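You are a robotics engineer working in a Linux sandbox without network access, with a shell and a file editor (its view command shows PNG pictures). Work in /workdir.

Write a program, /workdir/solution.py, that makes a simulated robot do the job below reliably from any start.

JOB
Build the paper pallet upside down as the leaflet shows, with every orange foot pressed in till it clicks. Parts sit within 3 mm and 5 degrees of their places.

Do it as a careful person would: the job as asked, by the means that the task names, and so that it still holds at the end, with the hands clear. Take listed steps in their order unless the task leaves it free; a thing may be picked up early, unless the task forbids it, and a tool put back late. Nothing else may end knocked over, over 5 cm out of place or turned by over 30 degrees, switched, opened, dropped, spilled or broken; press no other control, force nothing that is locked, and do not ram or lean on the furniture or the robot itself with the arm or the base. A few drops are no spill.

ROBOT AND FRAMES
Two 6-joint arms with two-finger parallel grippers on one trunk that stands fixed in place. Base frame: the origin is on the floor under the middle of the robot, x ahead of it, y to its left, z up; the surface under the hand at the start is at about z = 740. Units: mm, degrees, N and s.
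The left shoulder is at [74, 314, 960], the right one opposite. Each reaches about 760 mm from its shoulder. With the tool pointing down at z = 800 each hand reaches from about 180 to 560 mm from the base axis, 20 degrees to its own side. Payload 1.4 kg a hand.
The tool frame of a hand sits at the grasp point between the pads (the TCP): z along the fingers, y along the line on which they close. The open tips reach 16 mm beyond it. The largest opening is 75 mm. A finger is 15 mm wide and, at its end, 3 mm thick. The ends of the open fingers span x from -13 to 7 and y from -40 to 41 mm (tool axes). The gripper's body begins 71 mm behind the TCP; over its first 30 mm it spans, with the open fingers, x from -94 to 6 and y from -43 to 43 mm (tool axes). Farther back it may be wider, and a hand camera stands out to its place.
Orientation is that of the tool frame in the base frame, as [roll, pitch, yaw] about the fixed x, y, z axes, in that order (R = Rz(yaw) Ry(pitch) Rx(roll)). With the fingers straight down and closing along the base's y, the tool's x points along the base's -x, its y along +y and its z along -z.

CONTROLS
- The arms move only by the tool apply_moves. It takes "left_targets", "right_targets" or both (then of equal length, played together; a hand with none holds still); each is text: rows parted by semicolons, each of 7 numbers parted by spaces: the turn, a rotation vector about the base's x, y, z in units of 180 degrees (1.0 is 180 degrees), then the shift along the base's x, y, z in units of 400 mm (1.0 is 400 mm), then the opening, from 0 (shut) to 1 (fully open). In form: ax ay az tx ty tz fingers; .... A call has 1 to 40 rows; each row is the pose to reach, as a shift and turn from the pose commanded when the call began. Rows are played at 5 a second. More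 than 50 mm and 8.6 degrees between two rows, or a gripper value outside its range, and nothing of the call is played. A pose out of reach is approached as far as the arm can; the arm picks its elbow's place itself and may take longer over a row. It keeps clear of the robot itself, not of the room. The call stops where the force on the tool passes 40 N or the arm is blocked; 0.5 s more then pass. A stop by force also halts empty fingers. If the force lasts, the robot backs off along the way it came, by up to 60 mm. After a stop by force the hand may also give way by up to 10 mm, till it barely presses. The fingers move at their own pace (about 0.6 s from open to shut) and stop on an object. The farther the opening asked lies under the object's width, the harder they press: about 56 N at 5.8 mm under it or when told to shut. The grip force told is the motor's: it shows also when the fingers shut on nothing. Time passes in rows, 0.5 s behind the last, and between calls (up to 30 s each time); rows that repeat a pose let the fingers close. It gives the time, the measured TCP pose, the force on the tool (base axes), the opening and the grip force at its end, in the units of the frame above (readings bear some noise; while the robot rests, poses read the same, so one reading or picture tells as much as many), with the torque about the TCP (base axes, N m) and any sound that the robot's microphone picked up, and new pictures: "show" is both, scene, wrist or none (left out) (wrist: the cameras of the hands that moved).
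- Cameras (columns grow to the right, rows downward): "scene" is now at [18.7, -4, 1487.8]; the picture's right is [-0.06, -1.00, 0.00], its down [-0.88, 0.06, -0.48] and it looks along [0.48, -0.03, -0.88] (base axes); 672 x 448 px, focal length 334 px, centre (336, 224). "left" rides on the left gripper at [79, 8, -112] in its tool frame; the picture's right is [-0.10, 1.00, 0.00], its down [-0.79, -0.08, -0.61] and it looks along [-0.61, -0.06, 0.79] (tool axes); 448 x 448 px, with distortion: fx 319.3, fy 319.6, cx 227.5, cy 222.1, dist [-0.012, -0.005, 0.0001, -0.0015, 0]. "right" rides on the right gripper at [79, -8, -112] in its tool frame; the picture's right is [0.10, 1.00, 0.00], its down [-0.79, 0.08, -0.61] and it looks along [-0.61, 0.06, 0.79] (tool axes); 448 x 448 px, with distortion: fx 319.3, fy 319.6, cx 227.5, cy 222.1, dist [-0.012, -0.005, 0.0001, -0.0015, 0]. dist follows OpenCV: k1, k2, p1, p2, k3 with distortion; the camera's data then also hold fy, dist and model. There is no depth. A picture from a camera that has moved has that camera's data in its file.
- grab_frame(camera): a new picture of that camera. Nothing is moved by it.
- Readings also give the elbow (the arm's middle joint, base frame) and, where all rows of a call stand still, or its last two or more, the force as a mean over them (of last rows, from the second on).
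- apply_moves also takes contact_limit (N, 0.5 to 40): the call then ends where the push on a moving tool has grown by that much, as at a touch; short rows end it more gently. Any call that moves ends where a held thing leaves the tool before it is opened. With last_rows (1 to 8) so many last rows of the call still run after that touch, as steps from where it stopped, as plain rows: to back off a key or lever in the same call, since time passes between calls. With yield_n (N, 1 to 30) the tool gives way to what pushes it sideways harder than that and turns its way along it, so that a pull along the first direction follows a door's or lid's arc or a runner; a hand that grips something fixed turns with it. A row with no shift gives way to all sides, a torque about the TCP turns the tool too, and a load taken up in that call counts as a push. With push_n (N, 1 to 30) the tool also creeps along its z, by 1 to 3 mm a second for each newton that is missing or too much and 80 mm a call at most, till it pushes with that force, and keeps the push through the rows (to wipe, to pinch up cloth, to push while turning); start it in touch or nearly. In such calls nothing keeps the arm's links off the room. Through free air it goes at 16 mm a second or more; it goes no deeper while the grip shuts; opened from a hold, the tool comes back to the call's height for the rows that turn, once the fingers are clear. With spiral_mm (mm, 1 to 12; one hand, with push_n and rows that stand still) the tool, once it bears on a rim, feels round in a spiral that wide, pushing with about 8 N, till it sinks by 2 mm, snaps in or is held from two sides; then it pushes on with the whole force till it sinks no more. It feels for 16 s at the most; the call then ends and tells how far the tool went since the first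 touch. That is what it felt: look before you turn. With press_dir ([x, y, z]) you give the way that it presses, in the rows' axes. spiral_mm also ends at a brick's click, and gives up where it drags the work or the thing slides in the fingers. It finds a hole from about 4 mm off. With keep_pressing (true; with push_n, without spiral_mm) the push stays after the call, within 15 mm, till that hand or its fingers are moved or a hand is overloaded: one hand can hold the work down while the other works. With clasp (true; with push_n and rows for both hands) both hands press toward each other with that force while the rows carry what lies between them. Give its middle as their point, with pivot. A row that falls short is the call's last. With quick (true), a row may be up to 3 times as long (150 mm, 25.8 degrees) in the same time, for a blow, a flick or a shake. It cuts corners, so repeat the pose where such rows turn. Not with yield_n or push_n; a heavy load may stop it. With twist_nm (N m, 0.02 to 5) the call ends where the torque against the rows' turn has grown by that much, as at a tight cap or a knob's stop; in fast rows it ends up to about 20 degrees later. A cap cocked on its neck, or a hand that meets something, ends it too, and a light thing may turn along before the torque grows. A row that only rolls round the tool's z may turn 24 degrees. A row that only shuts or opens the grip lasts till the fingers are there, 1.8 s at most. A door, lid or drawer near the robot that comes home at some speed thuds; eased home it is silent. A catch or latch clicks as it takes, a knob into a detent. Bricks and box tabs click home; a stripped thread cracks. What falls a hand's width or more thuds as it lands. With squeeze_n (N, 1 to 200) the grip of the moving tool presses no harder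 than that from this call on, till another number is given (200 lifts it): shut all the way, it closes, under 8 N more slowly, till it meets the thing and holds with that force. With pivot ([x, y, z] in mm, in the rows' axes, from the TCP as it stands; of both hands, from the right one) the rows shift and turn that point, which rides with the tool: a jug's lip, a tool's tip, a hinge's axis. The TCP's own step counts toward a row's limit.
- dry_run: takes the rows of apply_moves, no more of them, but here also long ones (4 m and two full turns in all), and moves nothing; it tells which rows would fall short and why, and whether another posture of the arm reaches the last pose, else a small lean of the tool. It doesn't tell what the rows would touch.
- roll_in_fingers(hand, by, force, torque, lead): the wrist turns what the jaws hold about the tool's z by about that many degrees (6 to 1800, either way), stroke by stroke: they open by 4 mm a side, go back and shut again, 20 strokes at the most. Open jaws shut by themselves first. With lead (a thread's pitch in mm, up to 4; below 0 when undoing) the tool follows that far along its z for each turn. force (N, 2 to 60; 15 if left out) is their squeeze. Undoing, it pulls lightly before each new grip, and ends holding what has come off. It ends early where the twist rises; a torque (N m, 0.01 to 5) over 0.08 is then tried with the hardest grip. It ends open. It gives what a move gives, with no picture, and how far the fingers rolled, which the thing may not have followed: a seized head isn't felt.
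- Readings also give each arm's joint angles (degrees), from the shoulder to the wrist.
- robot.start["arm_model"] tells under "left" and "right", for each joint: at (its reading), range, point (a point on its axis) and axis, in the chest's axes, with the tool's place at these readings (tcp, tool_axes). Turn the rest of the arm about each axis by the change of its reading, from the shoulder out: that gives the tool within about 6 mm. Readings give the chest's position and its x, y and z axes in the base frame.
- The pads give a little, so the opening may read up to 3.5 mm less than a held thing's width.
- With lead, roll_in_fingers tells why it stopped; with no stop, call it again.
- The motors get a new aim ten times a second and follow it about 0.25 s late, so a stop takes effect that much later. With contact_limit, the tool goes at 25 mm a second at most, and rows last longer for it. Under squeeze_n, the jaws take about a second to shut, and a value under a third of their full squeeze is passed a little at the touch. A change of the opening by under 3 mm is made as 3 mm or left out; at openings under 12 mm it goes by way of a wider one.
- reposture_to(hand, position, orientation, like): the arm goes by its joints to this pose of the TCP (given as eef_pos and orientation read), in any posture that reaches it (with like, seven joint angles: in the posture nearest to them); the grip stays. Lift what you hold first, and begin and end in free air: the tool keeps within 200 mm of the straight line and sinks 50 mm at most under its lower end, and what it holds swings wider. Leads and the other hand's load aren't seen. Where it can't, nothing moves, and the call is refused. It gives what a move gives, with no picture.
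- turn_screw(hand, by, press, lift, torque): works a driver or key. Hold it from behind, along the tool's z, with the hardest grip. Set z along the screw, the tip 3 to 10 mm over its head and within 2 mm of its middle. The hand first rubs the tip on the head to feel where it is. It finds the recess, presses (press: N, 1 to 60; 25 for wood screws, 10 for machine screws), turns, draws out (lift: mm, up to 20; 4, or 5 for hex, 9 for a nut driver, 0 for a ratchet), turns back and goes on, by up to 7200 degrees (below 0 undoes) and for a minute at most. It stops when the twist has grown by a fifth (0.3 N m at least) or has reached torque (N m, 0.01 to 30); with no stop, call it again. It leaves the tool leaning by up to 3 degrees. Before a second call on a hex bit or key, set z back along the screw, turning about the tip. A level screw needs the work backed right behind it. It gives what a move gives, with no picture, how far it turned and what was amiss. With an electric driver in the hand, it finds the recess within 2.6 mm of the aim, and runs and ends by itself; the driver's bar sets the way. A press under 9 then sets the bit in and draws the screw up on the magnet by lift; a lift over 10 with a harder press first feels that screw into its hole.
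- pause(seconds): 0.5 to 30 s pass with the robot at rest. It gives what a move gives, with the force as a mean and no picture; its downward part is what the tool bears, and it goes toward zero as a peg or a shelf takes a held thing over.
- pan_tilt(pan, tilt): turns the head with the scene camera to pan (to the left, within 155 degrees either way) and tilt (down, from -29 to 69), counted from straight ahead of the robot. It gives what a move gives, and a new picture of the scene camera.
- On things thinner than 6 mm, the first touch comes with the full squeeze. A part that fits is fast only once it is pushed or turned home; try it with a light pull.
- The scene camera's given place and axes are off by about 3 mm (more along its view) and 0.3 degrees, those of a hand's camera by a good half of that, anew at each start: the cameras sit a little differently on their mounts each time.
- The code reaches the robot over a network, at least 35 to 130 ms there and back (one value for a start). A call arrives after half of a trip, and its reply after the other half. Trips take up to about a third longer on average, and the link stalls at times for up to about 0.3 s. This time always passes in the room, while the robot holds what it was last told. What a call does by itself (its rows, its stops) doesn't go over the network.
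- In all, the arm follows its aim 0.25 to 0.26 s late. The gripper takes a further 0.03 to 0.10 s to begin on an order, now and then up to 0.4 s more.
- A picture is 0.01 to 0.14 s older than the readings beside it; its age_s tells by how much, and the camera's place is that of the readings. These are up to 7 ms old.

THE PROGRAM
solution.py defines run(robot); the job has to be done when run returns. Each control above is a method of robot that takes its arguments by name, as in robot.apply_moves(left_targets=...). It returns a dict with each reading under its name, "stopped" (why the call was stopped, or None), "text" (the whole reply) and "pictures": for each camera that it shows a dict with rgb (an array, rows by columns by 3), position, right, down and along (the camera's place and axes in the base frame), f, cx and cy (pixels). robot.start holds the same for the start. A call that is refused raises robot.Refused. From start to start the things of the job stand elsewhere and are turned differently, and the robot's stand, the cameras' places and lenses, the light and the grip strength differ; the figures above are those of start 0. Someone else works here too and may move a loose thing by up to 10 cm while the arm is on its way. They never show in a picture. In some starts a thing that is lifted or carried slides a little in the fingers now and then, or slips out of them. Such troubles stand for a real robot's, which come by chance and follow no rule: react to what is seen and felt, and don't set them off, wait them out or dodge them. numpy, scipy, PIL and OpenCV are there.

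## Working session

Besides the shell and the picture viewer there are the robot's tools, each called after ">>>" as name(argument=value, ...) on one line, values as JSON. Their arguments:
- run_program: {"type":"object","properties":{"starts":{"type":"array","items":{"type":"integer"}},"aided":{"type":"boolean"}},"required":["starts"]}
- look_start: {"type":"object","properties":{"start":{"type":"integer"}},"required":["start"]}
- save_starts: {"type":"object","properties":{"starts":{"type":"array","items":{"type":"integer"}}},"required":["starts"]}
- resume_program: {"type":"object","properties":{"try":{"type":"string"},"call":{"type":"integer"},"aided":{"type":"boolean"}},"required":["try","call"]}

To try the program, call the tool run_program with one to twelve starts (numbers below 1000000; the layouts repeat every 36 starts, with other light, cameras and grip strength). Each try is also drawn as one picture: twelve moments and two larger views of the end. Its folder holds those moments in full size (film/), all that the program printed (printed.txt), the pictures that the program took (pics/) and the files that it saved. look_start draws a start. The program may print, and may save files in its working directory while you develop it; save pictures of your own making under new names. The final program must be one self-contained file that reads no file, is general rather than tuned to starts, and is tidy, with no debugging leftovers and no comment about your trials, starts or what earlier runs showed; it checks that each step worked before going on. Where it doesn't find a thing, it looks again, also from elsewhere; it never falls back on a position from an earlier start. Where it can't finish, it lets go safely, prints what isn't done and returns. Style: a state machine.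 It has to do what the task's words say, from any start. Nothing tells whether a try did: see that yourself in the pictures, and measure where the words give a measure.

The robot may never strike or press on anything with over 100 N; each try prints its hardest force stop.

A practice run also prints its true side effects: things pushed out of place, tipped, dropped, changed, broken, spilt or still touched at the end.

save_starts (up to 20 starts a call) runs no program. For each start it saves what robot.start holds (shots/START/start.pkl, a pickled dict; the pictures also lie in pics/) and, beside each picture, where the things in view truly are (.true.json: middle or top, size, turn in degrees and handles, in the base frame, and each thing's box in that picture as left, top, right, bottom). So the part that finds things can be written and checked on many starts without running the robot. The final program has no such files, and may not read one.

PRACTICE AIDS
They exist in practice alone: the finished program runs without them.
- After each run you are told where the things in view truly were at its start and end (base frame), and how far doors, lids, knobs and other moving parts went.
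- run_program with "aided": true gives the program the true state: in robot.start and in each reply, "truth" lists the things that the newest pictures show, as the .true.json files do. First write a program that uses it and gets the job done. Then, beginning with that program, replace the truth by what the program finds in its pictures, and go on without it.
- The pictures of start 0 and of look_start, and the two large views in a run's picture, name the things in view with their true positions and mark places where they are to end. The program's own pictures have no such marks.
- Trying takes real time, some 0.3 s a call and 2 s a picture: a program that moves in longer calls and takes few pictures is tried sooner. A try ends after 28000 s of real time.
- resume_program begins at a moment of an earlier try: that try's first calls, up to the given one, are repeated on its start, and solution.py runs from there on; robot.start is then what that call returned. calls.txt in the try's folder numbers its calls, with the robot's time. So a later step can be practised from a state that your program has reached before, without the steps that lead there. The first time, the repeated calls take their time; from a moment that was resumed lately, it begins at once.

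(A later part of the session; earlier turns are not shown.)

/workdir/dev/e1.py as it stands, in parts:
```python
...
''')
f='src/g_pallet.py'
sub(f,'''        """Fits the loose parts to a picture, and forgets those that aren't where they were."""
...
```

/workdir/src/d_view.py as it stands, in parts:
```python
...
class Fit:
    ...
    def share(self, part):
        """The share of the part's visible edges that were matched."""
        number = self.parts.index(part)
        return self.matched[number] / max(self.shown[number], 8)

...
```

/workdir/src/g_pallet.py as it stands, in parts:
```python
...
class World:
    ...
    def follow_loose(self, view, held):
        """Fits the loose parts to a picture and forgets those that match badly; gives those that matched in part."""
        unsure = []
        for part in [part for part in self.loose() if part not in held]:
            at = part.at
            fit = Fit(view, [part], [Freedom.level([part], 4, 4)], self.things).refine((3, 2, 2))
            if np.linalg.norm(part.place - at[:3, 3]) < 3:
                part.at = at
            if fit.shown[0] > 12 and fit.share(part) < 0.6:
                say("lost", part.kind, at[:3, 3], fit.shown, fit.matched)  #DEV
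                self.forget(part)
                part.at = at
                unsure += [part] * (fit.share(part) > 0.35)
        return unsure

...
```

```bash
cd /workdir; python - <<'E'
p='src/g_pallet.py'; s=open(p).read()
s=s.replace("""                unsure += [part] * (fit.share(part) > 0.35)
""","""                if fit.share(part) > 0.35:
                    unsure.append(part)
""")
open(p,'w').write(s)
E
cat src/i_hand.py
```

```text
# -------------------------------------------------------------------- hand

PARKED = np.array([-75.0, 0, 95, 85, 90, -30])
SQUEEZE = 25.0
CARRY_HEIGHT = TABLE + 165  # A runner that tips in the fingers still passes over the cores.
TIP_CREEP = 7.0  # The fingertips creep outward by so much as they bear on a foot.
WIDE = (10, 6, 4, 3, 2, 2)
SWEEP = [(330, 0, 0), (480, 40, 15), (590, 150, 35), (600, 380, 35), (500, 580, 25), (420, 300, 5), (270, 560, 0), (250, 250, -10)]


class Entry:
    """How a kind of part goes in: tipped about its end, so that one edge catches, then slid home and set upright."""

    def __init__(self, end, lean, start, finish, within):
        self.end, self.lean, self.start, self.finish, self.within = pose(end * UP), lean, start, finish, within

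    def pose(self, level, way, along, height, lean=1.0):
        """The pose of the part's end: so far along the way, with its lowest edge so high."""
        edge = CORE_RADIUS * math.sin(math.radians(lean * self.lean)) * np.linalg.norm(way)
        return nudged(level @ self.end, np.r_[along * way + (height + edge) * UP, lean * self.lean * np.cross(UP, way)])


ENTRIES = {"core": Entry(-CORE_HALF, 12, -2.5, 1.5, 2.2), "runner": Entry(-RUNNER_HALF[2], 8, 1.2, -1.0, 1.2),
           "foot": Entry(-FOOT_HALF, 0, 0, 0, 1.4)}


class Hand(Arm):
    """An arm with its camera and the part that it holds."""

    def __init__(self, link, side, world):
        super().__init__(link, side)
        self.world = world
        self.held = self.hold = self.sight = None

    @property
    def obstacles(self):
        return [thing for thing in self.world.things if thing is not self.held] + ROBOT_BODY

    def view(self):
        """A picture from the hand with the gripper masked, and the camera's pose on the tool."""
        view, tool = self.link.view(self.side), self.tool
        mount = inverse(self.read_pose()) @ view.camera
        view.camera = tool @ mount
        finger = [(x, y, z) for z, back, front, inner, outer in finger_rows(self.width)
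                  for x in (back, front + 1) for y in (inner - 2, outer + 2)]
        finger += [(x, self.width / 2 + y, FINGER_END + 2) for x in (-7, 7) for y in (-2, 5)]
        body = [(x, y, z) for x in (-96, 8) for y in (-62, 62) for z in (-62, -90)]
        for solid in (finger, np.array(finger) * [1, -1, 1], body):
            paint(view.free, view.pixels(carry(tool, solid)), 0)
        return view, mount

    def follow_held(self, view):
        """Fits the held part's pose between the fingers, then masks it."""
        part, tool = self.held, self.tool
        axes = np.kron(np.eye(2), tool[:3, :3].T)
        part.at = tool @ self.hold
        end_on = part.kind == "foot" and angle_between(part.axis, view.eye - part.place) < 12
        spreads = ([1.5, 2, 1.5, 0.7, 1.5, 0.7], [10 if part.kind == "runner" else 6, 2, 6] + ([0.7] * 3 if end_on else [3, 10, 3]))
        best_fit(view, part, [Freedom([part], tool[:3, 3], axes * np.c_[spread]) for spread in spreads], self.obstacles)
        self.hold = inverse(tool) @ part.at
        view.free[widened(view.covered_by(part), 2) > 0] = 0

    def fit_surroundings(self, view, loaded):
        """Fits the camera and the things near it, leaving out parts that don't match; also tells if most did."""
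        world, tool = self.world, self.tool
        doubt = self.calibration.doubt(self.q, self.way) + loaded * np.diag([1.5, 1.5, 2.5, 0.3, 0.3, 0.3]) ** 2
        camera = Freedom(None, tool[:3, 3], np.linalg.cholesky(doubt).T)
        parts = [part for part in world.parts if part is not self.held and np.linalg.norm(part.place - tool[:3, 3]) < 300]
        screens = [thing for thing in self.obstacles if thing not in [world.deck] + parts]
        expected = 0
        for attempt in range(3):
            riders = [part for part in parts if part in world.seated()]
            freedoms = [Freedom.level([world.deck] + riders, 2, 0.5)] * world.jolted
            freedoms += [Freedom.level([part], *((0.7, 0.3) if part in riders else (3, 3))) for part in parts]
            fit = Fit(view, [world.deck] + parts, [camera] + freedoms, screens)
            (fit.search() if np.trace(doubt[:3, :3]) > 60 else fit).refine(WIDE)
            expected = max(expected, fit.shown.sum())
            wrong = [part for part, shown in zip(parts, fit.shown[1:]) if shown > 3 and fit.count(part) < 0.55 * shown]
            if not wrong or attempt == 2:
                break
            fit.undo()
            parts, screens = [part for part in parts if part not in wrong], screens + wrong
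        return fit, not fit.contradicts(world.deck) and (expected < 25 or fit.matched.sum() > 0.35 * expected)

    def look(self, loaded=False):
        """Learns from a picture where the tool and the things round it truly are; looks twice if it makes no sense."""
        world, deck_before, trust = self.world, self.world.deck.at, self.calibration.P.copy()
        for last in (False, True):
            view, mount = self.view()
            if self.held:
                self.follow_held(view)
            fit, plausible = self.fit_surroundings(view, loaded)
            note("look", view, fit)  #DEV
            say("   look" + " IMPLAUSIBLE" * (not plausible), " ".join("%s%d/%d" % (p.kind[0], m, s) for p, m, s in zip(fit.parts, fit.matched, fit.shown) if s), twist_between(self.tool, view.camera @ inverse(mount)))  #DEV
            if plausible or last:
                break
            fit.undo()
            self.calibration.distrust()
            self.link.call("pause", seconds=0.5)
        vague = last and fit.matched.sum() < 50
        if vague or fit.contradicts(world.deck):
            fit.undo()
            self.calibration.P = trust
        if fit.contradicts(world.deck):
            raise Mishap("the deck is not where it was")
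        seen, self.sight = view.camera @ inverse(mount), fit
        for part in world.seated():
            if part not in fit.parts:
                part.at = world.deck.at @ inverse(deck_before) @ part.at
        if not loaded and not vague:
            self.calibration.learn(self.q, self.way, seen, fit.covariance(fit.freedoms[0]))
        if self.held:
            self.held.at = seen @ self.hold

    def match(self, part):
        """The share of a part's edges that the last picture bears out."""
        guess, others = Part(part.kind, part.at), [thing for thing in self.obstacles if thing is not part]
        return Fit(self.sight.view, [guess], [Freedom.level([guess], 1.5, 1.5)], others).refine((4, 3, 2)).share(guess)

    def inspect(self, part):
        """Fits a part to the last picture, allowing that it is raised or tilted; tells whether it is there."""
        tilt, slot = 2 if part.kind == "runner" else 6, self.world.slot_at(part)
        best = (0.0, part.at)
        for at in [part.at] + ([nearest_pose(part, at) for at in slot.guesses()] if slot else []):
            part.at = at
            freedoms = [Freedom.level([part], 1.5, 0.7, 0.5), Freedom.level([part], 3, 2, 4, tilt),
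                        Freedom.level([part], 7, 4, 5, 2 * tilt)]
            share = best_fit(self.sight.view, part, freedoms[part.kind == "runner":], self.obstacles)
            best = (share, part.at) if share > best[0] + 0.07 else best
            if best[0] > 0.75:
                break
        part.at = best[1]
        return best[0] > (0.8 if slot and slot.kind == "core" and slot.shows(self.sight.view) else 0.6)

    def inspect_propped(self, part):
        """Tries whether a part lies on or against others; tells whether it was found so."""
        best = (0.6, None)
        for at in part.propped():
            guess = Part(part.kind, at)
            fit = Fit(self.sight.view, [guess], [Freedom.level([guess], 5, 4, 7, 8)],
                      [thing for thing in self.world.things if thing is not part]).refine(WIDE)
            if fit.count(guess) > 25 and guess.bottom > TABLE - 6:
                best = max(best, (fit.share(guess), guess.at), key=lambda match: match[0])
        say("   propped", best[0], best[1] is not None and twist_between(part.at, best[1]))  #DEV
        if best[1] is not None:
            part.at, part.seen_from = best[1], None
        return best[1] is not None

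    def find(self, part):
        """Makes sure where a loose part lies; one that is not there is forgotten."""
        self.look()
        world, slot = self.world, self.world.slot_at(part)
        if not slot:
            if part in self.sight.parts and self.sight.share(part) > 0.7:
                return
            others = [thing for thing in world.things if thing is not part]
            survey = Survey(self.sight.view, world.outline)
            found, quality = survey.likeliest(part.kind, survey.evidence(part.kind, others), world.ground(part.place), others)
            say("   refound", quality, found and (found.place, found.axis))  #DEV
            if quality > 0.72:
                part.at = nearest_pose(part, found.at)
                return
        if not self.inspect(part) and not self.inspect_propped(part):
            world.forget(part)
            world.doubted.append(part.place)
            if slot:
                slot.seen_empty = True
            raise Mishap("a %s is not where it was" % part.kind)

    def sweep(self):
        """Looks over this side of the table from above for the missing parts, till one is found."""
        world, known = self.world, len(self.world.parts)
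        for x, y, lean in SWEEP:
            place = np.array([x, y * SIDES[self.side], TABLE + 200])
            tool = pose(place, rot_z(heading(place - arm_base(self.side))) @ rot_y(-lean) @ DOWN)
            if len(world.parts) == known and np.isfinite(reach_costs(self, tool[None], self.opening, self.obstacles)[0]):
                self.travel(tool)
                self.look()
                world.seek_parts(Survey(self.sight.view, world.outline))
        self.park()

    def travel(self, goal):
        """Goes to a tool pose by the lowest way that keeps clear of all things."""
        balls = hand_balls(self.side, max(self.width, self.opening))
        if self.held:
            load = part_balls(self.held)
            balls = np.vstack([balls, np.c_[carry(self.hold, load[:, :3]), load[:, 3]]])
        start, ways = self.tool, []
        lowest = CARRY_HEIGHT if self.held and self.held.kind == "runner" else min(start[2, 3], goal[2, 3])
        for level in lowest + np.arange(0, 301, 30):
            first, last = (raised(end, max(0.0, level - end[2, 3])) for end in (start, goal))
            rise, sink = self.line(start, first, 25), self.line(last, goal, 20)
            over = self.calibration.joints(last)
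            path = np.clip([self.q] + rise + list(np.linspace(rise[-1], over, 24)) + sink, JOINT_LOW + 2, JOINT_HIGH - 2)
            tools = np.array([self.calibration.tool(q) for q in path])
            gaps = clearance(tools, balls, self.obstacles)
            run = np.r_[0, np.cumsum(np.linalg.norm(np.diff(tools[:, :3, 3], axis=0), axis=1))]
            wanted = np.minimum(22, np.minimum(gaps[0] + 0.15 * run, gaps[-1] + 0.15 * (run[-1] - run)))
            ways.append(((gaps - wanted).min(), np.vstack([path[1:len(rise) + 3], path[[-len(sink) - 1]], path[-len(sink) - 1:]])))
            if ways[-1][0] > -2:
                break
        lack, path = max(ways, key=lambda way: way[0])
        if lack < -2: say("   tight way", round(lack, 1))  #DEV
        if lack < -18:
            raise Mishap("the %s arm finds no clear way" % self.side)
        self.follow(path, rest=2)

    def park(self):
        if np.abs(self.q - PARKED).max() > 5:
            self.travel(self.calibration.tool(PARKED))
        if self.held:
            self.held.at = self.tool @ self.hold

    def approach(self, goal, within):
        """Goes in to a pose, and once more with most of its miss taken off if it comes to rest too far from it."""
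        start = self.tool
        self.glide(goal, 6, free=False)
        miss = goal[:3, 3] - self.tool[:3, 3]
        say("   approach", miss)  #DEV
        if np.linalg.norm(miss) > within:
            self.glide(nudged(goal, 0.6 * twist_between(goal, start)), 8, free=False)
            self.glide(shifted(goal, np.clip(0.65 * miss, -6, 6)), 6, free=False)
            say("   again", goal[:3, 3] - self.tool[:3, 3])  #DEV

    def take(self, transfer):
        """Grips and lifts the part that has just been found."""
        part, grasp = transfer.part, transfer.grasp
        grip = inverse(transfer.origin) @ transfer.take
        goal, change = part.at @ grip, twist_between(transfer.origin, part.at)
        gap = clearance(np.array([goal, backed_off(goal, 0.35)]), hand_balls(self.side, self.opening), self.obstacles).min()
        say("   found", change, "gap", round(gap, 1))  #DEV
        if np.linalg.norm(change[:3]) > 20 or np.linalg.norm(change[3:]) > 15 or gap < -3:
            raise Mishap("a %s lies otherwise than planned" % part.kind)
        before = self.match(part)
        self.glide(backed_off(goal, 0.35))
        self.look()
        if self.match(part) < 0.7 * before:
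            raise Mishap("a %s is gone from before the fingers" % part.kind)
        self.approach(part.at @ grip, 3.0)
        self.grip(0, 6, squeeze_n=SQUEEZE)
        say("   gripped", self.width)  #DEV
        if not grasp.width - 7 < self.width < grasp.width + 5 + abs(grasp.skew) / 3:
            self.let_go(grasp.opening)
            raise Mishap("the fingers missed a %s" % part.kind)
        self.held, self.hold = part, inverse(self.tool) @ part.at
        self.hold = nudged(self.hold, np.r_[0, -self.hold[1, 3], 0, 0, 0, 0] * (not grasp.skew))
        self.glide(raised(self.tool, 70))
        self.look()

    def let_go(self, opening):
        self.held = None
        self.grip(opening)
        self.glide(backed_off(self.tool))

    def unload(self):
        """As a last resort, lowers what is held over the deck till it touches, and lets go."""
        place = self.world.deck.place + [-60, 80 * SIDES[self.side], 200]
        with suppress(Mishap):
            self.travel(pose(place, rot_z(heading(place - arm_base(self.side))) @ rot_y(-15) @ DOWN))
            drop = Part(self.held.kind, self.tool @ self.hold).bottom - self.world.ground(place)[2]
            self.play(self.line(self.tool, raised(self.tool, -drop), 5), contact_limit=12)
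        self.let_go(72)

    def check_room(self, goal):
        """Makes sure that the hand, as it now holds its part, can bring it to this pose."""
        tool = goal @ inverse(self.hold)
        gap = clearance(tool[None], hand_balls(self.side, self.width), self.obstacles)[0]
        say("   room", round(gap, 1), np.linalg.norm(self.calibration.overreach(tool)))  #DEV
        if gap < -5 or np.linalg.norm(self.calibration.overreach(tool)) > 8:
            raise Mishap("a %s lies awkwardly in the fingers" % self.held.kind)

    def set_down(self, goal, put, opening):
        """Puts the held part down on a level surface, much as planned."""
        part = self.held
        self.travel(raised(put, 45))
        self.look()
        rest = Part(part.kind, put @ self.hold)
        if abs(goal[2, 2]) > 0.9:
            rest.at = nearest_pose(rest, goal)
        floor = Part(part.kind, goal).bottom
        rest.at = raised(rest.at, floor - rest.bottom)
        self.check_room(rest.at)
        for sink in (3, 8):
            self.glide(raised(rest.at, -sink) @ inverse(self.hold), 5, free=False)
            self.look(loaded=True)
            say("   down", twist_between(rest.at, part.at), round(part.bottom - floor, 1))  #DEV
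            if part.bottom < floor + 2:
                break
        part.at = part.at_rest(floor)
        self.let_go(opening)

    def way_in(self, slot):
        """The direction in which the held part can best be tipped over its slot; zero if in none."""
        level, entry = nearest_pose(self.held, slot.aim), ENTRIES[slot.kind]
        ways = [sense * level[:3, 1] for sense in (-1, 1)] if slot.kind == "runner" else SPINS[::2, :3, 0]
        tools = np.array([entry.pose(level, way, 0, 0) for way in ways]) @ inverse(self.hold @ entry.end)
        costs = reach_costs(self, tools, self.width, self.obstacles)
        return ways[costs.argmin()] if entry.lean and np.isfinite(costs.min()) else np.zeros(3)

    def seat(self, slot, put):
        """Brings the held part into its slot, trying again with each miss taken off; tells whether it is in."""
        part, entry, touch = self.held, ENTRIES[slot.kind], FIRST_TOUCH[slot.kind]
        self.travel(raised(put, touch + 45))
        self.look()
        way, offset, misses, tries = self.way_in(slot), np.zeros(6), 0, 0
        say("   way", way, way @ self.tool[:3, :3])  #DEV
        for attempt in range(20):
            level = slot.trial(part, tries)
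            self.check_room(level)
            command = nudged(entry.pose(level, way, entry.start, touch + 4), offset) @ inverse(self.hold @ entry.end)
            joints = self.calibration.joints(command)
            self.descend(command, 16)
            self.look()
            level, grip = slot.trial(part, tries), inverse(self.hold @ entry.end)
            miss = twist_between(entry.pose(level, way, entry.start, touch + 4), part.at @ entry.end)
            error = twist_between(self.calibration.tool(joints) @ inverse(grip), part.at @ entry.end)
            offset += (-error - offset) * (0.7 if attempt else 1) * [1, 1, 1, 0, 0, slot.kind == "runner"]
            off = np.linalg.norm(miss[:2]) + HOLE_OUT * abs(math.radians(miss[5])) * (slot.kind == "runner")
            say("   hover", attempt, "miss", miss, "error", error, self.force)  #DEV
            compare(self, part)  #DEV
            if error[2] > 16:
                return False
            misses += 1
            if off > entry.within * (0.8 + 0.2 * misses):
                continue
            depth = touch - 12 if slot.kind == "foot" else -3
            steps = [(entry.start, depth, 1), (entry.finish, depth, 1), (0, depth, 0)] if way.any() else [(0, depth, 0)]
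            poses = [self.tool] + [entry.pose(level, way, *step) @ grip for step in steps]
            poses[1] = shifted(poses[1], miss[:3] * [1, 1, 0])
            self.follow([q for a, b in zip(poses, poses[1:]) for q in self.line(a, b, 3.5)], free=False)
            self.world.jolted, misses, tries = True, 0, tries + 1
            self.look(loaded=True)
            say("   peck", attempt, twist_between(nearest_pose(part, slot.aim), part.at), slot.heights(part), self.force)  #DEV
            compare(self, part)  #DEV
            if slot.heights(part).max() < touch - (3.5 if slot.kind == "runner" else 6):
                if slot.kind == "foot":
                    self.glide(raised(poses[-1], -depth), 6, free=False)
                return True
            if tries > 6:
                break
        return False

    def press(self, slot, tool):
        """Presses a foot with the shut fingers, harder and harder till it clicks; tells whether it did."""
        touch = inverse(slot.part.at) @ tool
        self.opening = 0
        self.travel(backed_off(tool, 0.6))
        self.look()
        if slot.presses == 2 and not slot.alarms and not self.inspect(Part("foot", slot.part.at)):
            slot.alarms, slot.seen_empty = 1, True
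            self.world.forget(slot.part)
            raise Mishap("a foot that does not click is not to be seen in its hole")
        middle = slot.part.at @ touch
        tool = shifted(middle, TIP_CREEP * unit((arm_base(self.side) - slot.part.place) * [1, 1, 0]))
        self.glide(raised(tool, 22))
        self.approach(raised(tool, 7), 3.5)
        self.glide(raised(self.tool, -10), 3, free=False)
        light, clicks = self.aim, self.link.clicks
        with suppress(Mishap):  # The arm stops by itself where it can press no harder.
            for force in range(12, 37, 2 + 2 * slot.presses):
                self.play([light + self.bearing(force)] * 2)
                say("   force", force, self.force, (self.tool - middle)[:3, 3])  #DEV
                slid = np.linalg.norm((self.tool - middle)[:3, 3] / [10, 10, 14]) > 1
                if self.link.clicks > clicks or slid or np.linalg.norm(self.force) > 34:
                    break
            self.play([light] * 2)
        self.glide(backed_off(tool, 0.6))
        return self.link.clicks > clicks

    def rake(self, transfer):
        """Strokes the part that has just been found toward the robot."""
        moved = transfer.part.place - transfer.origin[:3, 3]
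        if np.linalg.norm(moved) > 20:
            raise Mishap("a %s lies otherwise than planned" % transfer.part.kind)
        self.glide(raised(shifted(transfer.take, moved), 25))
        self.look()
        moved = transfer.part.place - transfer.origin[:3, 3]
        self.glide(raised(shifted(transfer.take, moved), -3), 4, free=False)
        say("   hooked", transfer.take[:3, 3] + moved - self.tool[:3, 3], self.force)  #DEV
        self.link.view(self.side)  #DEV
        self.glide(shifted(transfer.put, moved), 4, free=False)
        say("   raked", transfer.put[:3, 3] + moved - self.tool[:3, 3], self.force)  #DEV
        self.link.view(self.side)  #DEV
        self.glide(raised(self.tool, 70))

    def pull(self, transfer):
        """Draws a board along with the shut fingers in one of its holes, making up for what the wrist yields."""
        board, hook = transfer.part, inverse(transfer.origin) @ transfer.take
        self.opening = 0
        self.travel(raised(board.at @ hook, 70))
        self.look()
        hook, by = board.at @ hook, (transfer.put - transfer.take)[:3, 3]
        if np.linalg.norm((hook - transfer.take)[:3, 3]) > 20:
            raise Mishap("a %s lies otherwise than planned" % board.kind)
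        self.glide(raised(hook, 35))
        self.approach(raised(hook, 20), 3.0)
        self.glide(hook, 5, free=False)
        way = unit(by)
        goal, extra = shifted(hook, by + (RECESS_RADIUS - 5) * way), 0.0
        for _ in range(3):
            self.glide(shifted(goal, extra * way), 4, free=False)
            short = (goal - self.tool)[:3, 3] @ way
            say("   pulled", short, goal[:3, 3] - self.tool[:3, 3], self.force)  #DEV
            if short < 4:
                break
            extra = min(extra + short, 30)
        self.glide(shifted(self.tool, -8 * way), 4, free=False)
        self.glide(raised(self.tool, 80))
```

```bash
cd /workdir; cat src/j_job.py
```

```text
# --------------------------------------------------------------------- job

MOST_TRANSFERS, MOST_MISHAPS, MOST_SEARCHES, MOST_PULLS, MOST_PRESSES = 80, 30, 4, 5, 4
HEAD_POSES = [dict(pan=0, tilt=58), dict(pan=-20, tilt=52), dict(pan=20, tilt=52)]


class Job:
    """The state machine: each state does one step, checks it, and gives the next state."""

    def __init__(self, robot):
        self.troubles = (Mishap, robot.Refused)
        self.link, self.world = Link(robot), World()
        self.hands = [Hand(self.link, side, self.world) for side in SIDES]
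        self.planner = Planner(self.hands, self.world)
        self.transfer = self.failed = None
        self.uncalibrated = list(self.hands)
        self.transfers = self.mishaps = self.searches = self.pulls = 0

    def run(self):
        state = self.prepare
        while state:
            say("==", state.__name__)  #DEV
            checkpoint(self, state)  #DEV
            try:
                state = state()
            except self.troubles as trouble:
                print("Trouble:", trouble)
                say("TROUBLE", trouble)  #DEV
                self.failed, self.mishaps = state, self.mishaps + 1
                spare = MOST_MISHAPS - self.mishaps
                state = self.recover if spare > 0 else self.give_up if spare > -3 else self.report

    def prepare(self):
        for hand in self.hands:
            hand.follow([PARKED], rest=2)
        self.link.call("pan_tilt", **HEAD_POSES[0])
        return self.survey

    def survey(self):
        """With both arms out of the way, sees where everything lies."""
        for hand in self.hands:
            hand.park()
        if not self.world.update(self.link.view("scene"), [hand.held for hand in self.hands]):
            self.link.call("pan_tilt", **HEAD_POSES[(self.mishaps + 1) % len(HEAD_POSES)])
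            raise Mishap("the deck is not to be seen")
        compare_world(self.world)  #DEV
        if any(hand.held for hand in self.hands):
            return self.set_aside
        return self.calibrate if self.uncalibrated else self.plan

    def search(self):
        """Looks again from elsewhere for the parts that are missing or seem out of reach."""
        world = self.world
        self.searches += 1
        for part in world.loose():
            world.forget(part)
        del world.doubted[::2]
        for slot in world.slots:
            slot.seen_empty = False
        for head in HEAD_POSES[::-1]:
            self.link.call("pan_tilt", **head)
            world.update(self.link.view("scene"), [])
        for hand in self.hands:
            if any(map(world.missing, STEPS)):
                hand.sweep()
        return self.plan

    def calibrate(self):
        """Learns from pictures of the deck where each hand truly is."""
        while self.uncalibrated:
            hand = self.uncalibrated[-1]
            side, hand.calibration = SIDES[hand.side], Calibration(hand.side)
            for x, y, z, yaw, pitch in ((-100, 80, 220, -20, 0), (-50, 150, 190, -70, 10), (-40, 60, 150, 10, 0)):
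                hand.travel(pose(self.world.deck.place + [x, side * y, z], rot_z(side * yaw) @ rot_y(pitch) @ DOWN))
                hand.look()
            hand.park()
            self.uncalibrated.pop()
        return self.plan

    def plan(self):
        slots = [slot for slot in self.world.slots if slot.part is None]
        if not slots or self.transfers >= MOST_TRANSFERS:
            return self.press
        if self.pulls < MOST_PULLS:
            self.transfer = self.planner.deck_pull()
            self.pulls += 1 if self.transfer else MOST_PULLS
            if self.transfer:
                say("PULL", self.transfer.arm.side, self.transfer.take[:3, 3], self.transfer.goal[:3, 3] - self.world.deck.place, round(self.transfer.cost, 1))  #DEV
                return self.pull if self.transfer.part is self.world.deck else self.sight
        self.transfers += 1
        self.transfer = t = self.planner.next_transfer([slot for slot in slots if slot.kind == slots[0].kind])
        if t: say("PLAN", t.part.kind, t.arm.side, t.part.place, "->", t.goal[:3, 3], "slot" if t.slot else "", "a%d l%d s%d k%d" % (t.grasp.along, t.grasp.lean, t.grasp.short, t.grasp.skew), round(t.cost, 1))  #DEV
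        return self.sight if self.transfer else self.search if self.searches < MOST_SEARCHES else self.press

    def pull(self):
        self.transfer.arm.pull(self.transfer)
        return self.survey

    def sight(self):
        """Looks at the part from close by; one that already sits in a slot stays there."""
        hand, part = self.transfer.arm, self.transfer.part
        part.failures += 1
        hand.opening = self.transfer.grasp.opening
        hand.travel(backed_off(self.transfer.take))
        hand.find(part)
        slot = self.world.slot_at(part)
        if slot and slot.holds(part):
            slot.fill(part)
            return self.survey
        return {STROKE: self.rake, HOOK: self.pull}.get(self.transfer.grasp, self.take)

    def rake(self):
        self.transfer.arm.rake(self.transfer)
        return self.survey

    def take(self):
        self.transfer.arm.take(self.transfer)
        return self.seat if self.transfer.slot else self.set_down

    def set_down(self):
        transfer = self.transfer
        transfer.arm.set_down(transfer.goal, transfer.put, transfer.grasp.opening)
        transfer.part.failures -= 1
        if transfer.grasp not in GRASPS[transfer.part.kind]:
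            self.planner.fetched.append(transfer.part)
        return self.survey

    def seat(self):
        hand, slot, part = self.transfer.arm, self.transfer.slot, self.transfer.part
        slot.seen_empty = False
        if not hand.seat(slot, self.transfer.put):
            raise Mishap("a %s does not go in" % part.kind)
        part.at = slot.settled(part)
        hand.let_go(self.transfer.grasp.opening)
        return self.check

    def check(self):
        """Sees whether the part that was let go sits in its slot."""
        hand, slot, part = self.transfer.arm, self.transfer.slot, self.transfer.part
        hand.look()
        if not hand.inspect(part):
            self.world.forget(part)
            raise Mishap("a %s is not where it was let go" % part.kind)
        compare(hand, part)  #DEV
        if not slot.holds(part):
            raise Mishap("a %s does not sit in its place" % part.kind)
        slot.fill(part)
        return self.survey

    def press(self):
        """Presses each foot, and again while a click is lacking: a foot may have clicked as it was put in."""
        feet = [slot for slot in self.world.slots if slot.kind == "foot" and slot.part]
        most = MOST_PRESSES if self.link.clicks < len(feet) else 1
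        slots = [slot for slot in feet if not slot.clicked and slot.presses < most]
        if not slots:
            return self.finish
        slot = min(slots, key=lambda slot: (slot.presses, -slot.at[1, 3]))
        slot.presses += 1
        choice = self.planner.press(slot)
        if choice:
            hand, tool = choice
            for other in self.hands:
                if other is not hand:
                    other.park()
            slot.clicked = hand.press(slot, tool)
            say("PRESSED", slot.at[:3, 3], slot.clicked, self.link.sounds)  #DEV
        return self.press

    def recover(self):
        """Lifts the hands clear, forgets a part that has left the fingers, and shuns the pose that failed."""
        if self.failed in (self.sight, self.take, self.rake, self.pull):
            self.transfer.arm.failed_poses.append(self.transfer.take)
        elif self.failed in (self.set_down, self.seat, self.check):
            self.transfer.arm.failed_poses.append(self.transfer.put)
        for hand in self.hands:
            if hand.held and hand.width < self.transfer.grasp.width - 9:
                self.world.forget(hand.held)
                hand.held = None
            if np.abs(hand.q - PARKED).max() > 5 and hand.tool[2, 3] < TABLE + 180:
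                hand.glide(raised(hand.tool, 40))
        return self.set_aside if self.transfer and self.transfer.arm.held and self.failed != self.set_aside else self.survey

    def set_aside(self):
        """Frees a hand that still holds a part after a mishap."""
        hand, grasp = self.transfer.arm, self.transfer.grasp
        aside = self.planner.set_aside(hand, grasp)
        if aside:
            hand.set_down(aside.goal, aside.put, grasp.opening)
        else:
            hand.set_down(self.transfer.origin, self.transfer.take, grasp.opening)
        return self.survey if self.mishaps < MOST_MISHAPS else self.press

    def give_up(self):
        """Puts down what is held, and presses the feet that are in."""
        for hand in self.hands:
            if hand.held and self.failed != self.set_aside:
                return self.set_aside
            if hand.held:
                hand.unload()
        return self.press

    def finish(self):
        for hand in self.hands:
            hand.park()
        self.link.view("scene")  #DEV
        compare_world(self.world)  #DEV
        return self.report

    def report(self):
        slots = self.world.slots
        lacks = ["%d of the %s parts not in place" % (count, kind) for kind in STEPS
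                 for count in [COUNTS[kind] - sum(slot.kind == kind and slot.part is not None for slot in slots)] if count]
        unclicked = COUNTS["foot"] - self.link.clicks
        lacks += ["%d feet not clicked in" % unclicked] * (unclicked > 0)
        print("Not done: " + ", ".join(lacks) if lacks else "The pallet is built, and all six feet clicked.")


def run(robot):
    Job(robot).run()
```

```bash
cd /workdir; cat src/d_view.py
```

```text
# ---------------------------------------------------------------- pictures

CLIPPING = (230, 244)
SUNLIT = np.log([210, 232])  # From this red on, the top of a foot may be bleached by glare.


def paint(plane, pixels, value):
    """Fills the convex hull of these pixels."""
    cv2.fillConvexPoly(plane, cv2.convexHull(np.round(pixels * 8).astype(np.int32)), value, shift=3)


class View:
    """A picture with its camera's lens and pose, and its colours made independent of brightness."""

    def __init__(self, picture):
        axes = np.array([picture["right"], picture["down"], picture["along"]], float).T
        self.camera = pose(picture["position"], Rotation.from_matrix(axes).as_matrix())
        self.focus = float(picture["f"])
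        self.lens = np.array([[self.focus, 0, picture["cx"]], [0, picture.get("fy", self.focus), picture["cy"]], [0, 0, 1]])
        self.bend = np.array(picture.get("dist", np.zeros(5)), float)
        raw = cv2.GaussianBlur(np.asarray(picture["rgb"], np.float32), (0, 0), 0.6)
        self.rgb, self.burnt = self._balanced(self._unclipped(raw)), raw[..., 1] > CLIPPING[0]
        self.free = np.zeros(self.rgb.shape[:2], np.uint8)
        self.free[2:-2, 2:-2] = 1
        log = np.log(self.rgb + 6)
        self.warmth = log[..., 0] - log[..., 2]
        self.redness = log[..., 0] - log[..., 1]
        self.light = log[..., 1]
        self.sunlit = ramp(log[..., 0], *SUNLIT) * ramp(self.warmth, 0.1, 0.25)

    @staticmethod
    def _unclipped(rgb):
        """Guesses the red and the green of sunlit card and plastic, where they are too bright for the camera."""
        red, green, blue = rgb.transpose(2, 0, 1)
        clipped = ramp(red, *CLIPPING) * ramp(red - blue, -5, 1)
        green = green + clipped * ramp(green, *CLIPPING) * np.maximum(1.4 * blue - green, 0)
        redness = np.interp(np.log((green + 6) / (blue + 6)), [0, 0.35, 0.6, 0.8], [0, 0.19, 0.4, 0.7])
        red = red + clipped * np.maximum(green * np.exp(redness) - red, 0)
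        return np.dstack([red, green, blue]).astype(np.float32)

    @staticmethod
    def _balanced(rgb):
        """Takes out the colour cast, as far as the blue table shows it."""
        red, green, blue = np.log(rgb[::3, ::3].reshape(-1, 3).T + 6)
        table = (red - blue < min(np.percentile(red - blue, 3) + 0.3, -0.1)) & (red - green < -0.03) & (green > 3.3)
        if table.sum() < 600:
            return rgb
        warmer = np.clip(-0.37 - np.percentile((red - blue)[table], 25), -0.12, 0.45)
        redder = np.clip(-0.19 - np.percentile((red - green)[table], 25), -0.06, 0.3)
        return rgb * np.exp([redder, 0, redder - warmer]).astype(np.float32)

    @property
    def eye(self):
        return self.camera[:3, 3]

    def pixels(self, points):
        local = (points - self.eye) @ self.camera[:3, :3]
        depth = np.maximum(local[..., 2], 1)
        x, y = np.clip(local[..., 0] / depth, -2, 2), np.clip(local[..., 1] / depth, -2, 2)
        k1, k2, p1, p2, k3 = self.bend
        r = x * x + y * y
        scale = 1 + r * (k1 + r * (k2 + r * k3))
        bent = np.stack([x * scale + 2 * p1 * x * y + p2 * (r + 2 * x * x),
                         y * scale + 2 * p2 * x * y + p1 * (r + 2 * y * y)], axis=-1)
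        return bent * np.diag(self.lens)[:2] + self.lens[:2, 2]

    def rays(self, pixels):
        flat = cv2.undistortPoints(np.asarray(pixels, float).reshape(-1, 1, 2), self.lens, self.bend)[:, 0]
        return unit(np.c_[flat, np.ones(len(flat))]) @ self.camera[:3, :3].T

    def on_level(self, pixels, height):
        rays = self.rays(pixels)
        return self.eye + rays * ((height - self.eye[2]) / np.minimum(rays[:, 2], -0.05))[:, None]

    @staticmethod
    def sample(plane, pixels, mode=cv2.INTER_LINEAR):
        grid = np.ascontiguousarray(pixels if pixels.ndim == 3 else pixels[None], np.float32)
        values = cv2.remap(plane, grid, None, mode)
        return values if pixels.ndim == 3 else values[0]

    def sees(self, pixels):
        return self.sample(self.free, pixels, cv2.INTER_NEAREST) > 0

    def shape_of(self, hulls):
        """The mask of the pixels that these convex hulls cover."""
        mask = np.zeros_like(self.free)
        for hull in hulls:
            paint(mask, self.pixels(hull), 1)
        return mask

    def covered_by(self, part):
        """The mask of the pixels that a part covers; one can see through a runner's holes."""
        mask = self.shape_of(part.hulls())
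        for x in (-HOLE_OUT, HOLE_OUT) if part.kind == "runner" else ():
            top, bottom = (self.shape_of([carry(part.at, circle(np.array([x, 0, z]), RUNNER_HOLE, 24, 0)[:, :3])])
                           for z in (RUNNER_HALF[2], RUNNER_BORE_DEPTH - RUNNER_HALF[2]))
            mask[(top & bottom) > 0] = 0
        return mask

    def edge_offsets(self, points, normals, kinds, reach):
        """Seeks each edge across its run. Gives which were found, and how far outward they lie, in pixels."""
        at = self.pixels(points)
        out = unit(self.pixels(points + 0.1 * normals) - at)
        steps = np.arange(-reach - 2.5, reach + 2.6, 0.5)
        line = at[:, None] + out[:, None] * steps[:, None]
        beside = np.c_[-out[:, 1], out[:, 0]][:, None]
        profile = sum(self.sample(self.rgb, line + k * beside) for k in (-1, 0, 1)) / 3
        free = self.sees(line)
        inner = (profile[:, :-10] + profile[:, 1:-9] + profile[:, 2:-8] + profile[:, 3:-7]) / 4
        outer = (profile[:, 7:-3] + profile[:, 8:-2] + profile[:, 9:-1] + profile[:, 10:]) / 4
        score = edge_scores(np.log(inner + 6), np.log(outer + 6), kinds) * (free[:, :-10] & free[:, 10:])
        best = (score * (1 - 0.4 * (steps[5:-5] / reach) ** 2)).argmax(axis=1)
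        each = np.arange(len(points))
        slope = ((profile[:, :-2] - profile[:, 2:]) * (inner - outer)[each, best][:, None]).sum(axis=2)
        near = best[:, None] + 4 + np.arange(-3, 4)
        weight = np.maximum(slope[each[:, None], near], 0) ** 2 + 1e-9
        contrast = np.log((inner[each, best].sum(axis=1) + 18) / (outer[each, best].sum(axis=1) + 18))
        offset = (weight * steps[1:-1][near]).sum(axis=1) / weight.sum(axis=1) - BLEED[kinds] - 0.25 * contrast
        found = self.rays(at + out * offset[:, None])
        return score[each, best] > 0.12, self.focus * (found * normals).sum(axis=1)


def ramp(value, low, high):
    return np.clip((value - low) / (high - low), 0, 1)


def edge_scores(inner, outer, kinds):
    """How well the step between two log colours suits each kind of edge."""
    step = inner - outer
    warmer, redder, brighter = step[..., 0] - step[..., 2], step[..., 0] - step[..., 1], step[..., 1]
    warmth, redness = inner[..., 0] - inner[..., 2], inner[..., 0] - inner[..., 1]
    card = ramp(warmth, 0.1, 0.3) * ramp(redness, 0.62, 0.5)
    orange, pink = ramp(redness, 0.35, 0.5) * 1.5 * redder, 1.5 * redness - 0.5 * warmth
    glare = np.maximum(3.75 * redder - 1.25 * warmer, 0.5 * brighter) * ramp(pink, -0.02, 0.06) * ramp(warmth, 0.1, 0.25)
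    sunlit = (np.abs(brighter) + redder) * ramp(inner[..., 0], *SUNLIT) * ramp(inner[..., 1], 5.7, 5.58) * card
    choices = {
        WARM: card * (0.8 * warmer + 0.3 * step[..., 0]),
        BRIGHT: card * brighter,
        DISC: card * warmer,
        ORANGE: orange,
        GLOSS: np.max([orange, glare, sunlit], axis=0),
        PALE: card * (0.8 * brighter + 0.25 * step[..., 0]),
        TUBE: card * np.maximum(warmer, 0.6 * np.abs(brighter) + np.maximum(redder, -2.2 * redder)),
        BORE: card * brighter * ramp(warmth - warmer, 0.0, 0.15),
    }
    return np.choose(kinds[:, None], [choices[kind] for kind in EDGE_KINDS])


class Freedom:
    """A way in which parts may lie off their assumed poses: twists about a centre, scaled to one sigma."""

    def __init__(self, parts, centre, twists):
        self.parts, self.centre, self.twists = parts, np.array(centre, float), np.array(twists, float).reshape(-1, 6).T

    @classmethod
    def level(cls, parts, shift, turn, lift=0.0, tilt=0.0):
        spread = np.diag([shift, shift, lift, tilt, tilt, turn])
        return cls(parts, parts[0].place, spread[np.diag(spread) > 0])

    def motion(self, amounts):
        return nudged(pose(self.centre), self.twists @ amounts) @ pose(-self.centre)

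    def velocities(self, points):
        turns = np.radians(self.twists[3:].T)
        return self.twists[:3].T + np.cross(turns, (points - self.centre)[:, None])


class Fit:
    """Fits the edges of parts to a picture. A freedom whose parts are None belongs to the camera."""

    EDGE_NOISE = 0.8

    def __init__(self, view, parts, freedoms, screens=()):
        self.view, self.parts, self.freedoms, self.screens = view, parts, freedoms, list(screens)
        self.first_camera = view.camera.copy()
        self.first_poses = [part.at.copy() for part in parts]
        ends = np.cumsum([0] + [f.twists.shape[1] for f in freedoms])
        self.spans = [slice(a, b) for a, b in zip(ends, ends[1:])]
        self.amounts = np.zeros(ends[-1])
        self.doubt = np.eye(ends[-1])
        self.shown, self.matched, self.hits = np.zeros(len(parts)), np.zeros(len(parts)), 0

    def apply(self, amounts):
        self.amounts = amounts
        self.view.camera = self.first_camera
        for part, at in zip(self.parts, self.first_poses):
            part.at = at
        for freedom, span in list(zip(self.freedoms, self.spans))[::-1]:
            motion = freedom.motion(amounts[span])
            if freedom.parts is None:
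                self.view.camera = motion @ self.view.camera
            for part in freedom.parts or ():
                part.at = motion @ part.at

    def undo(self):
        self.apply(np.zeros(len(self.amounts)))

    def visible_edges(self):
        """Edge points in sight with their normals, kinds, parts' numbers and velocities per freedom."""
        eye, found = self.view.eye, []
        for number, part in enumerate(self.parts):
            points, _, normals, kinds = part.edges(eye)
            keep = self.view.sees(self.view.pixels(points)) if len(points) else np.zeros(0, bool)
            if not keep.any():
                continue
            points, normals, kinds = points[keep], normals[keep], kinds[keep]
            keep = np.ones(len(points), bool)
            for other in self.parts + self.screens:
                if other is not part:
                    alike = other.kind == part.kind and part.kind != "runner"
                    keep &= ~other.hides(eye, points, -0.5 if other.kind == "deck" else 1.5, np.inf if alike else -2.5)
            speeds = np.zeros((len(points), len(self.amounts), 3))
            for freedom, span in zip(self.freedoms, self.spans):
                if freedom.parts is None:
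                    speeds[:, span] = -freedom.velocities(points)
                elif part in freedom.parts:
                    speeds[:, span] = freedom.velocities(points)
            found.append([a[keep] for a in (points, normals, kinds, np.full(len(points), number), speeds)])
        if sum(len(f[0]) for f in found) < 6:
            return None
        return [np.concatenate(column) for column in zip(*found)]

    def search(self, blur=3.0, rounds=6):
        """Finds the rough match from far off, by the colours on either side of the edges."""
        view, random = self.view, np.random.default_rng(0)
        planes = np.dstack([ramp(view.warmth, 0.15, 0.45) * ramp(view.redness, 0.62, 0.5), ramp(view.redness, 0.45, 0.6),
                            0.7 * view.light]).astype(np.float32)
        weights = {WARM: (1, 0, 0.2), BRIGHT: (0.3, 0, 0.8), DISC: (1, 0, 0), ORANGE: (0, 1, 0),
                   GLOSS: (0, 1, 0.3), PALE: (0.5, 0, 0.8), TUBE: (1, 0, 0), BORE: (0, 0, 0.8)}
        weights = np.array([weights[kind] for kind in EDGE_KINDS], np.float32)
        best = self.amounts[None] + random.normal(size=(900, len(self.amounts)))
        best[0] = self.amounts
        for round_ in range(rounds):
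            edges = self.visible_edges()
            if edges is None:
                return self
            points, normals, kinds, _, speeds = edges
            width = max(1.0, blur * 0.8 ** round_)
            soft = cv2.GaussianBlur(planes, (0, 0), width * 0.7)
            out = unit(view.pixels(points + 0.1 * normals) - view.pixels(points)) * (width + 0.5)
            at = view.pixels(points + np.tensordot(best - self.amounts, speeds, (1, 1)))
            step = ((view.sample(soft, at - out) - view.sample(soft, at + out)) * weights[kinds]).sum(axis=2)
            score = (np.clip(step, -0.3, 0.7) * (view.sees(at - out) & view.sees(at + out))).sum(axis=1)
            best = best[np.argsort(0.25 * (best ** 2).sum(axis=1) - score)[:16]]
            self.apply(best[0])
            picks = random.integers(0, 16, (3, 250))
            best = np.vstack([best, best[picks[0]] + 0.6 * (best[picks[1]] - best[picks[2]])
                              + random.normal(size=(250, len(self.amounts))) * 0.25 * 0.6 ** round_])
        return self

    def refine(self, reaches=(6, 4, 3, 2, 2)):
        """Robust least squares on the edges found within these numbers of pixels."""
        prior = np.eye(len(self.amounts))
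        for reach in reaches:
            edges = self.visible_edges()
            if edges is None:
                self.shown[:], self.matched[:], self.hits, self.doubt = 0, 0, 0, prior
                break
            points, normals, kinds, owners, speeds = edges
            found, offsets = self.view.edge_offsets(points, normals, kinds, reach)
            scale = self.view.focus / np.linalg.norm(points - self.view.eye, axis=1)
            slopes = (speeds * normals[:, None]).sum(axis=2) * scale[:, None]
            step = np.zeros(len(self.amounts))
            for width in (reach, reach * 0.6, reach * 0.4, max(reach * 0.3, 1.0)):
                weight = found / (1 + ((offsets - slopes @ step) / width) ** 2) ** 2 / self.EDGE_NOISE ** 2
                self.doubt = np.linalg.inv(slopes.T @ (slopes * weight[:, None]) + prior)
                step = self.doubt @ (slopes.T @ (weight * offsets) - self.amounts)
            self.apply(self.amounts + step)
            good = found & (np.abs(offsets - slopes @ step) < 1.0)
            inner, outer = (self.view.pixels(points + side * normals / scale[:, None]) for side in (-2, 3))
            faint = ((kinds == TUBE) & (self.view.sample(self.view.warmth, outer) > 0.15)
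                     | (kinds == GLOSS) & (self.view.sample(self.view.sunlit, inner) > 0.5))
            telling = np.where(faint, 0.3, 1)
            self.shown = np.bincount(owners, telling, len(self.parts))
            self.matched, self.hits = np.bincount(owners, telling * good, len(self.parts)), good.sum()
            self.debug = (points, normals, kinds, owners, found, offsets - slopes @ step)  #DEV
        return self

    def share(self, part):
        """The share of the part's visible edges that were matched."""
        number = self.parts.index(part)
        return self.matched[number] / max(self.shown[number], 8)

    def count(self, part):
        return self.matched[self.parts.index(part)]

    def contradicts(self, part):
        """Whether much of the part should be in sight, and isn't there."""
        return self.shown[self.parts.index(part)] >= 25 and self.share(part) < 0.35

    def covariance(self, freedom):
        span = self.spans[self.freedoms.index(freedom)]
        return freedom.twists @ self.doubt[span, span] @ freedom.twists.T


def best_fit(view, part, freedoms, screens):
    """Fits one part with ever wider freedoms till it matches, searching for the last; gives the share matched."""
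    start, best, hits = part.at, (0.0, part.at), 0
    for freedom in freedoms:
        part.at = start
        fit = Fit(view, [part], [freedom], screens)
        share = (fit.search() if freedom is freedoms[-1] else fit).refine((5, 4, 3, 2, 2)).share(part)
        say("      fit", round(share, 2), fit.shown, twist_between(start, part.at))  #DEV
        if share > max(best[0] + 0.07, 0.6 if freedom is freedoms[-1] else 0.45) and fit.hits > 1.13 * hits:
            best, hits = (share, part.at), fit.hits
            note("part", view, fit)  #DEV
        if best[0] > 0.8:
            break
    part.at = best[1]
    return best[0]
```

```bash
cd /workdir; cat dev/q4.py; cat dev/rp.py; cat dev/st.py; cat dev/lg.py
```

```text
exec(open('/workdir/dev/rp.py').read())
VERB=True
job=load('runs/'+sys.argv[1],int(sys.argv[2])); play(job,int(sys.argv[3]))
# replay from a checkpoint with recorded replies:  job=load(run,n); play(job,until)
exec(open('/workdir/dev/rv.py').read())
import types; _m=sys.modules['sol']=types.ModuleType('sol'); vars(_m).update({k:v for k,v in globals().items() if isinstance(v,type)})
def logcall(*a): pass
def checkpoint(*a): pass
def compare(*a): pass
def compare_world(*a): pass
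class Done(BaseException): pass
class Robot:
    class Refused(Exception): pass
    def __init__(s,r,n):
        s.r,s.n,s.until=r,n,n
        s.start=[c[2] for c in r.C[:n] if 'left_eef_pos' in c[2]][-1]
    def __getattr__(s,name):
        def call(**a):
            if s.n>=s.until: s.asked=(name,a); raise Done()
            c=s.r.C[s.n]; s.n+=1
            assert c[0]==name,(s.n,c[0],name)
            x=dict(c[2]); x.setdefault('stopped',None)
            if name=='grab_frame': x['pictures']={a['camera']:s.r.pic(s.n)}
            return x
        return call
def _patch(old,new):
    for k,v in vars(new).items(): vars(old).setdefault(k,v)
def load(run,n=None):
    r=Run(run); ST=pickle.load(open(run+'/states.pkl','rb')); n=max(k for k in ST if n is None or k<=n)
    name,job=pickle.loads(ST[n]); robot=Robot(r,n); fresh=Job(robot)
    job.link.robot,job.link.reply,job.troubles,job.first=robot,robot.start,fresh.troubles,name
    for o,f in [(job,fresh),(job.world,fresh.world),(job.planner,fresh.planner)]+list(zip(job.hands,fresh.hands))+list(zip(job.world.slots,pallet_slots(job.world.deck)))+[(p,Part(p.kind,p.at)) for p in job.world.things if p.kind in SOLIDS]: _patch(o,f)
    return job
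def play(job,until):
    job.link.robot.until=until; job.prepare=lambda: getattr(job,job.first)
    try: job.run()
    except Done: pass
# seat statistics over runs
import sys,re,numpy as np
np.set_printoptions(precision=1,suppress=True,linewidth=200)
S={}; vec=lambda s:np.array(s.replace(',',' ').split(),float)
for d in sys.argv[1:]:
    L=open(d+'/log.txt').read().splitlines(); kind=None
    for i,l in enumerate(L):
        m=re.search(r'PLAN (\w+)',l)
        if m: kind=m.group(1); s=S.setdefault(kind,dict(seats=0,hov=0,peck=0,first=[],later=[],e=[],h=[]))
        if ' way [' in l: s['seats']+=1
        m=re.search(r'hover (\d+) miss \[(.*?)\]',l)
        if m:
            s['hov']+=1; s['first' if m.group(1)=='0' else 'later'].append(vec(m.group(2))[:3]); t=re.search(r'mine-truth \[(.*?)\]',L[i+1])
            if t and np.linalg.norm(vec(t.group(1)))<9: s['e'].append(vec(t.group(1)))
        m=re.search(r'peck \d+ \[.*?\] \[(.*?)\]',l)
        if m: s['peck']+=1; t=re.search(r'truth \[(.*?)\]',L[i+1]); s['h'].append('%.0f/%s'%(vec(m.group(1)).max(),int(vec(t.group(1))[2])%100 if t else '-'))
for k,s in S.items():
    if s['hov']: print(k,'seats',s['seats'],'hovers',s['hov'],'pecks',s['peck'],'rms first',np.sqrt(np.mean(np.square(s['first']),0)),'later',np.sqrt(np.mean(np.square(s['later']),0)),'e',s['e'] and np.mean(s['e'],0),'+-',s['e'] and np.std(s['e'],0)); print('    ',' '.join(s['h']) if k!='foot' else ' '.join(h for h in s['h'] if int(h.split('/')[0])>23))
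# compact seat log:  lg.py RUN [from] [to]
import sys,re
L=open(sys.argv[1]+'/log.txt').read().splitlines(); a=int(sys.argv[2]) if len(sys.argv)>2 else 0; b=int(sys.argv[3]) if len(sys.argv)>3 else 1e9
sq=lambda s:re.sub(r'\[ ','[',re.sub(r'\s+',' ',s)).replace('.0,',',').replace('.0]',']').replace('. ',' ').replace(' ]',']')
for i,l in enumerate(L):
    m=re.match(r'(\d+) ',l)
    if not m: print(l); continue
    if not a<=int(m.group(1))<=b: continue
    if re.search('PLAN|TROUBLE|PRESSED|CALL|tight|lost|refound|found in|hover|peck| way |down|again|Error',l):
        l=re.sub(r' error .*','',l); t=L[i+1] if i+1<len(L) and 'truth' in L[i+1] else ''
        t=re.search(r'truth (\[.*?\]) tilt (\d+) mine-truth (\[.*?\])',t)
        print(sq(l+(' | T%s t%s e%s'%t.groups() if t else ''))[:230])
```

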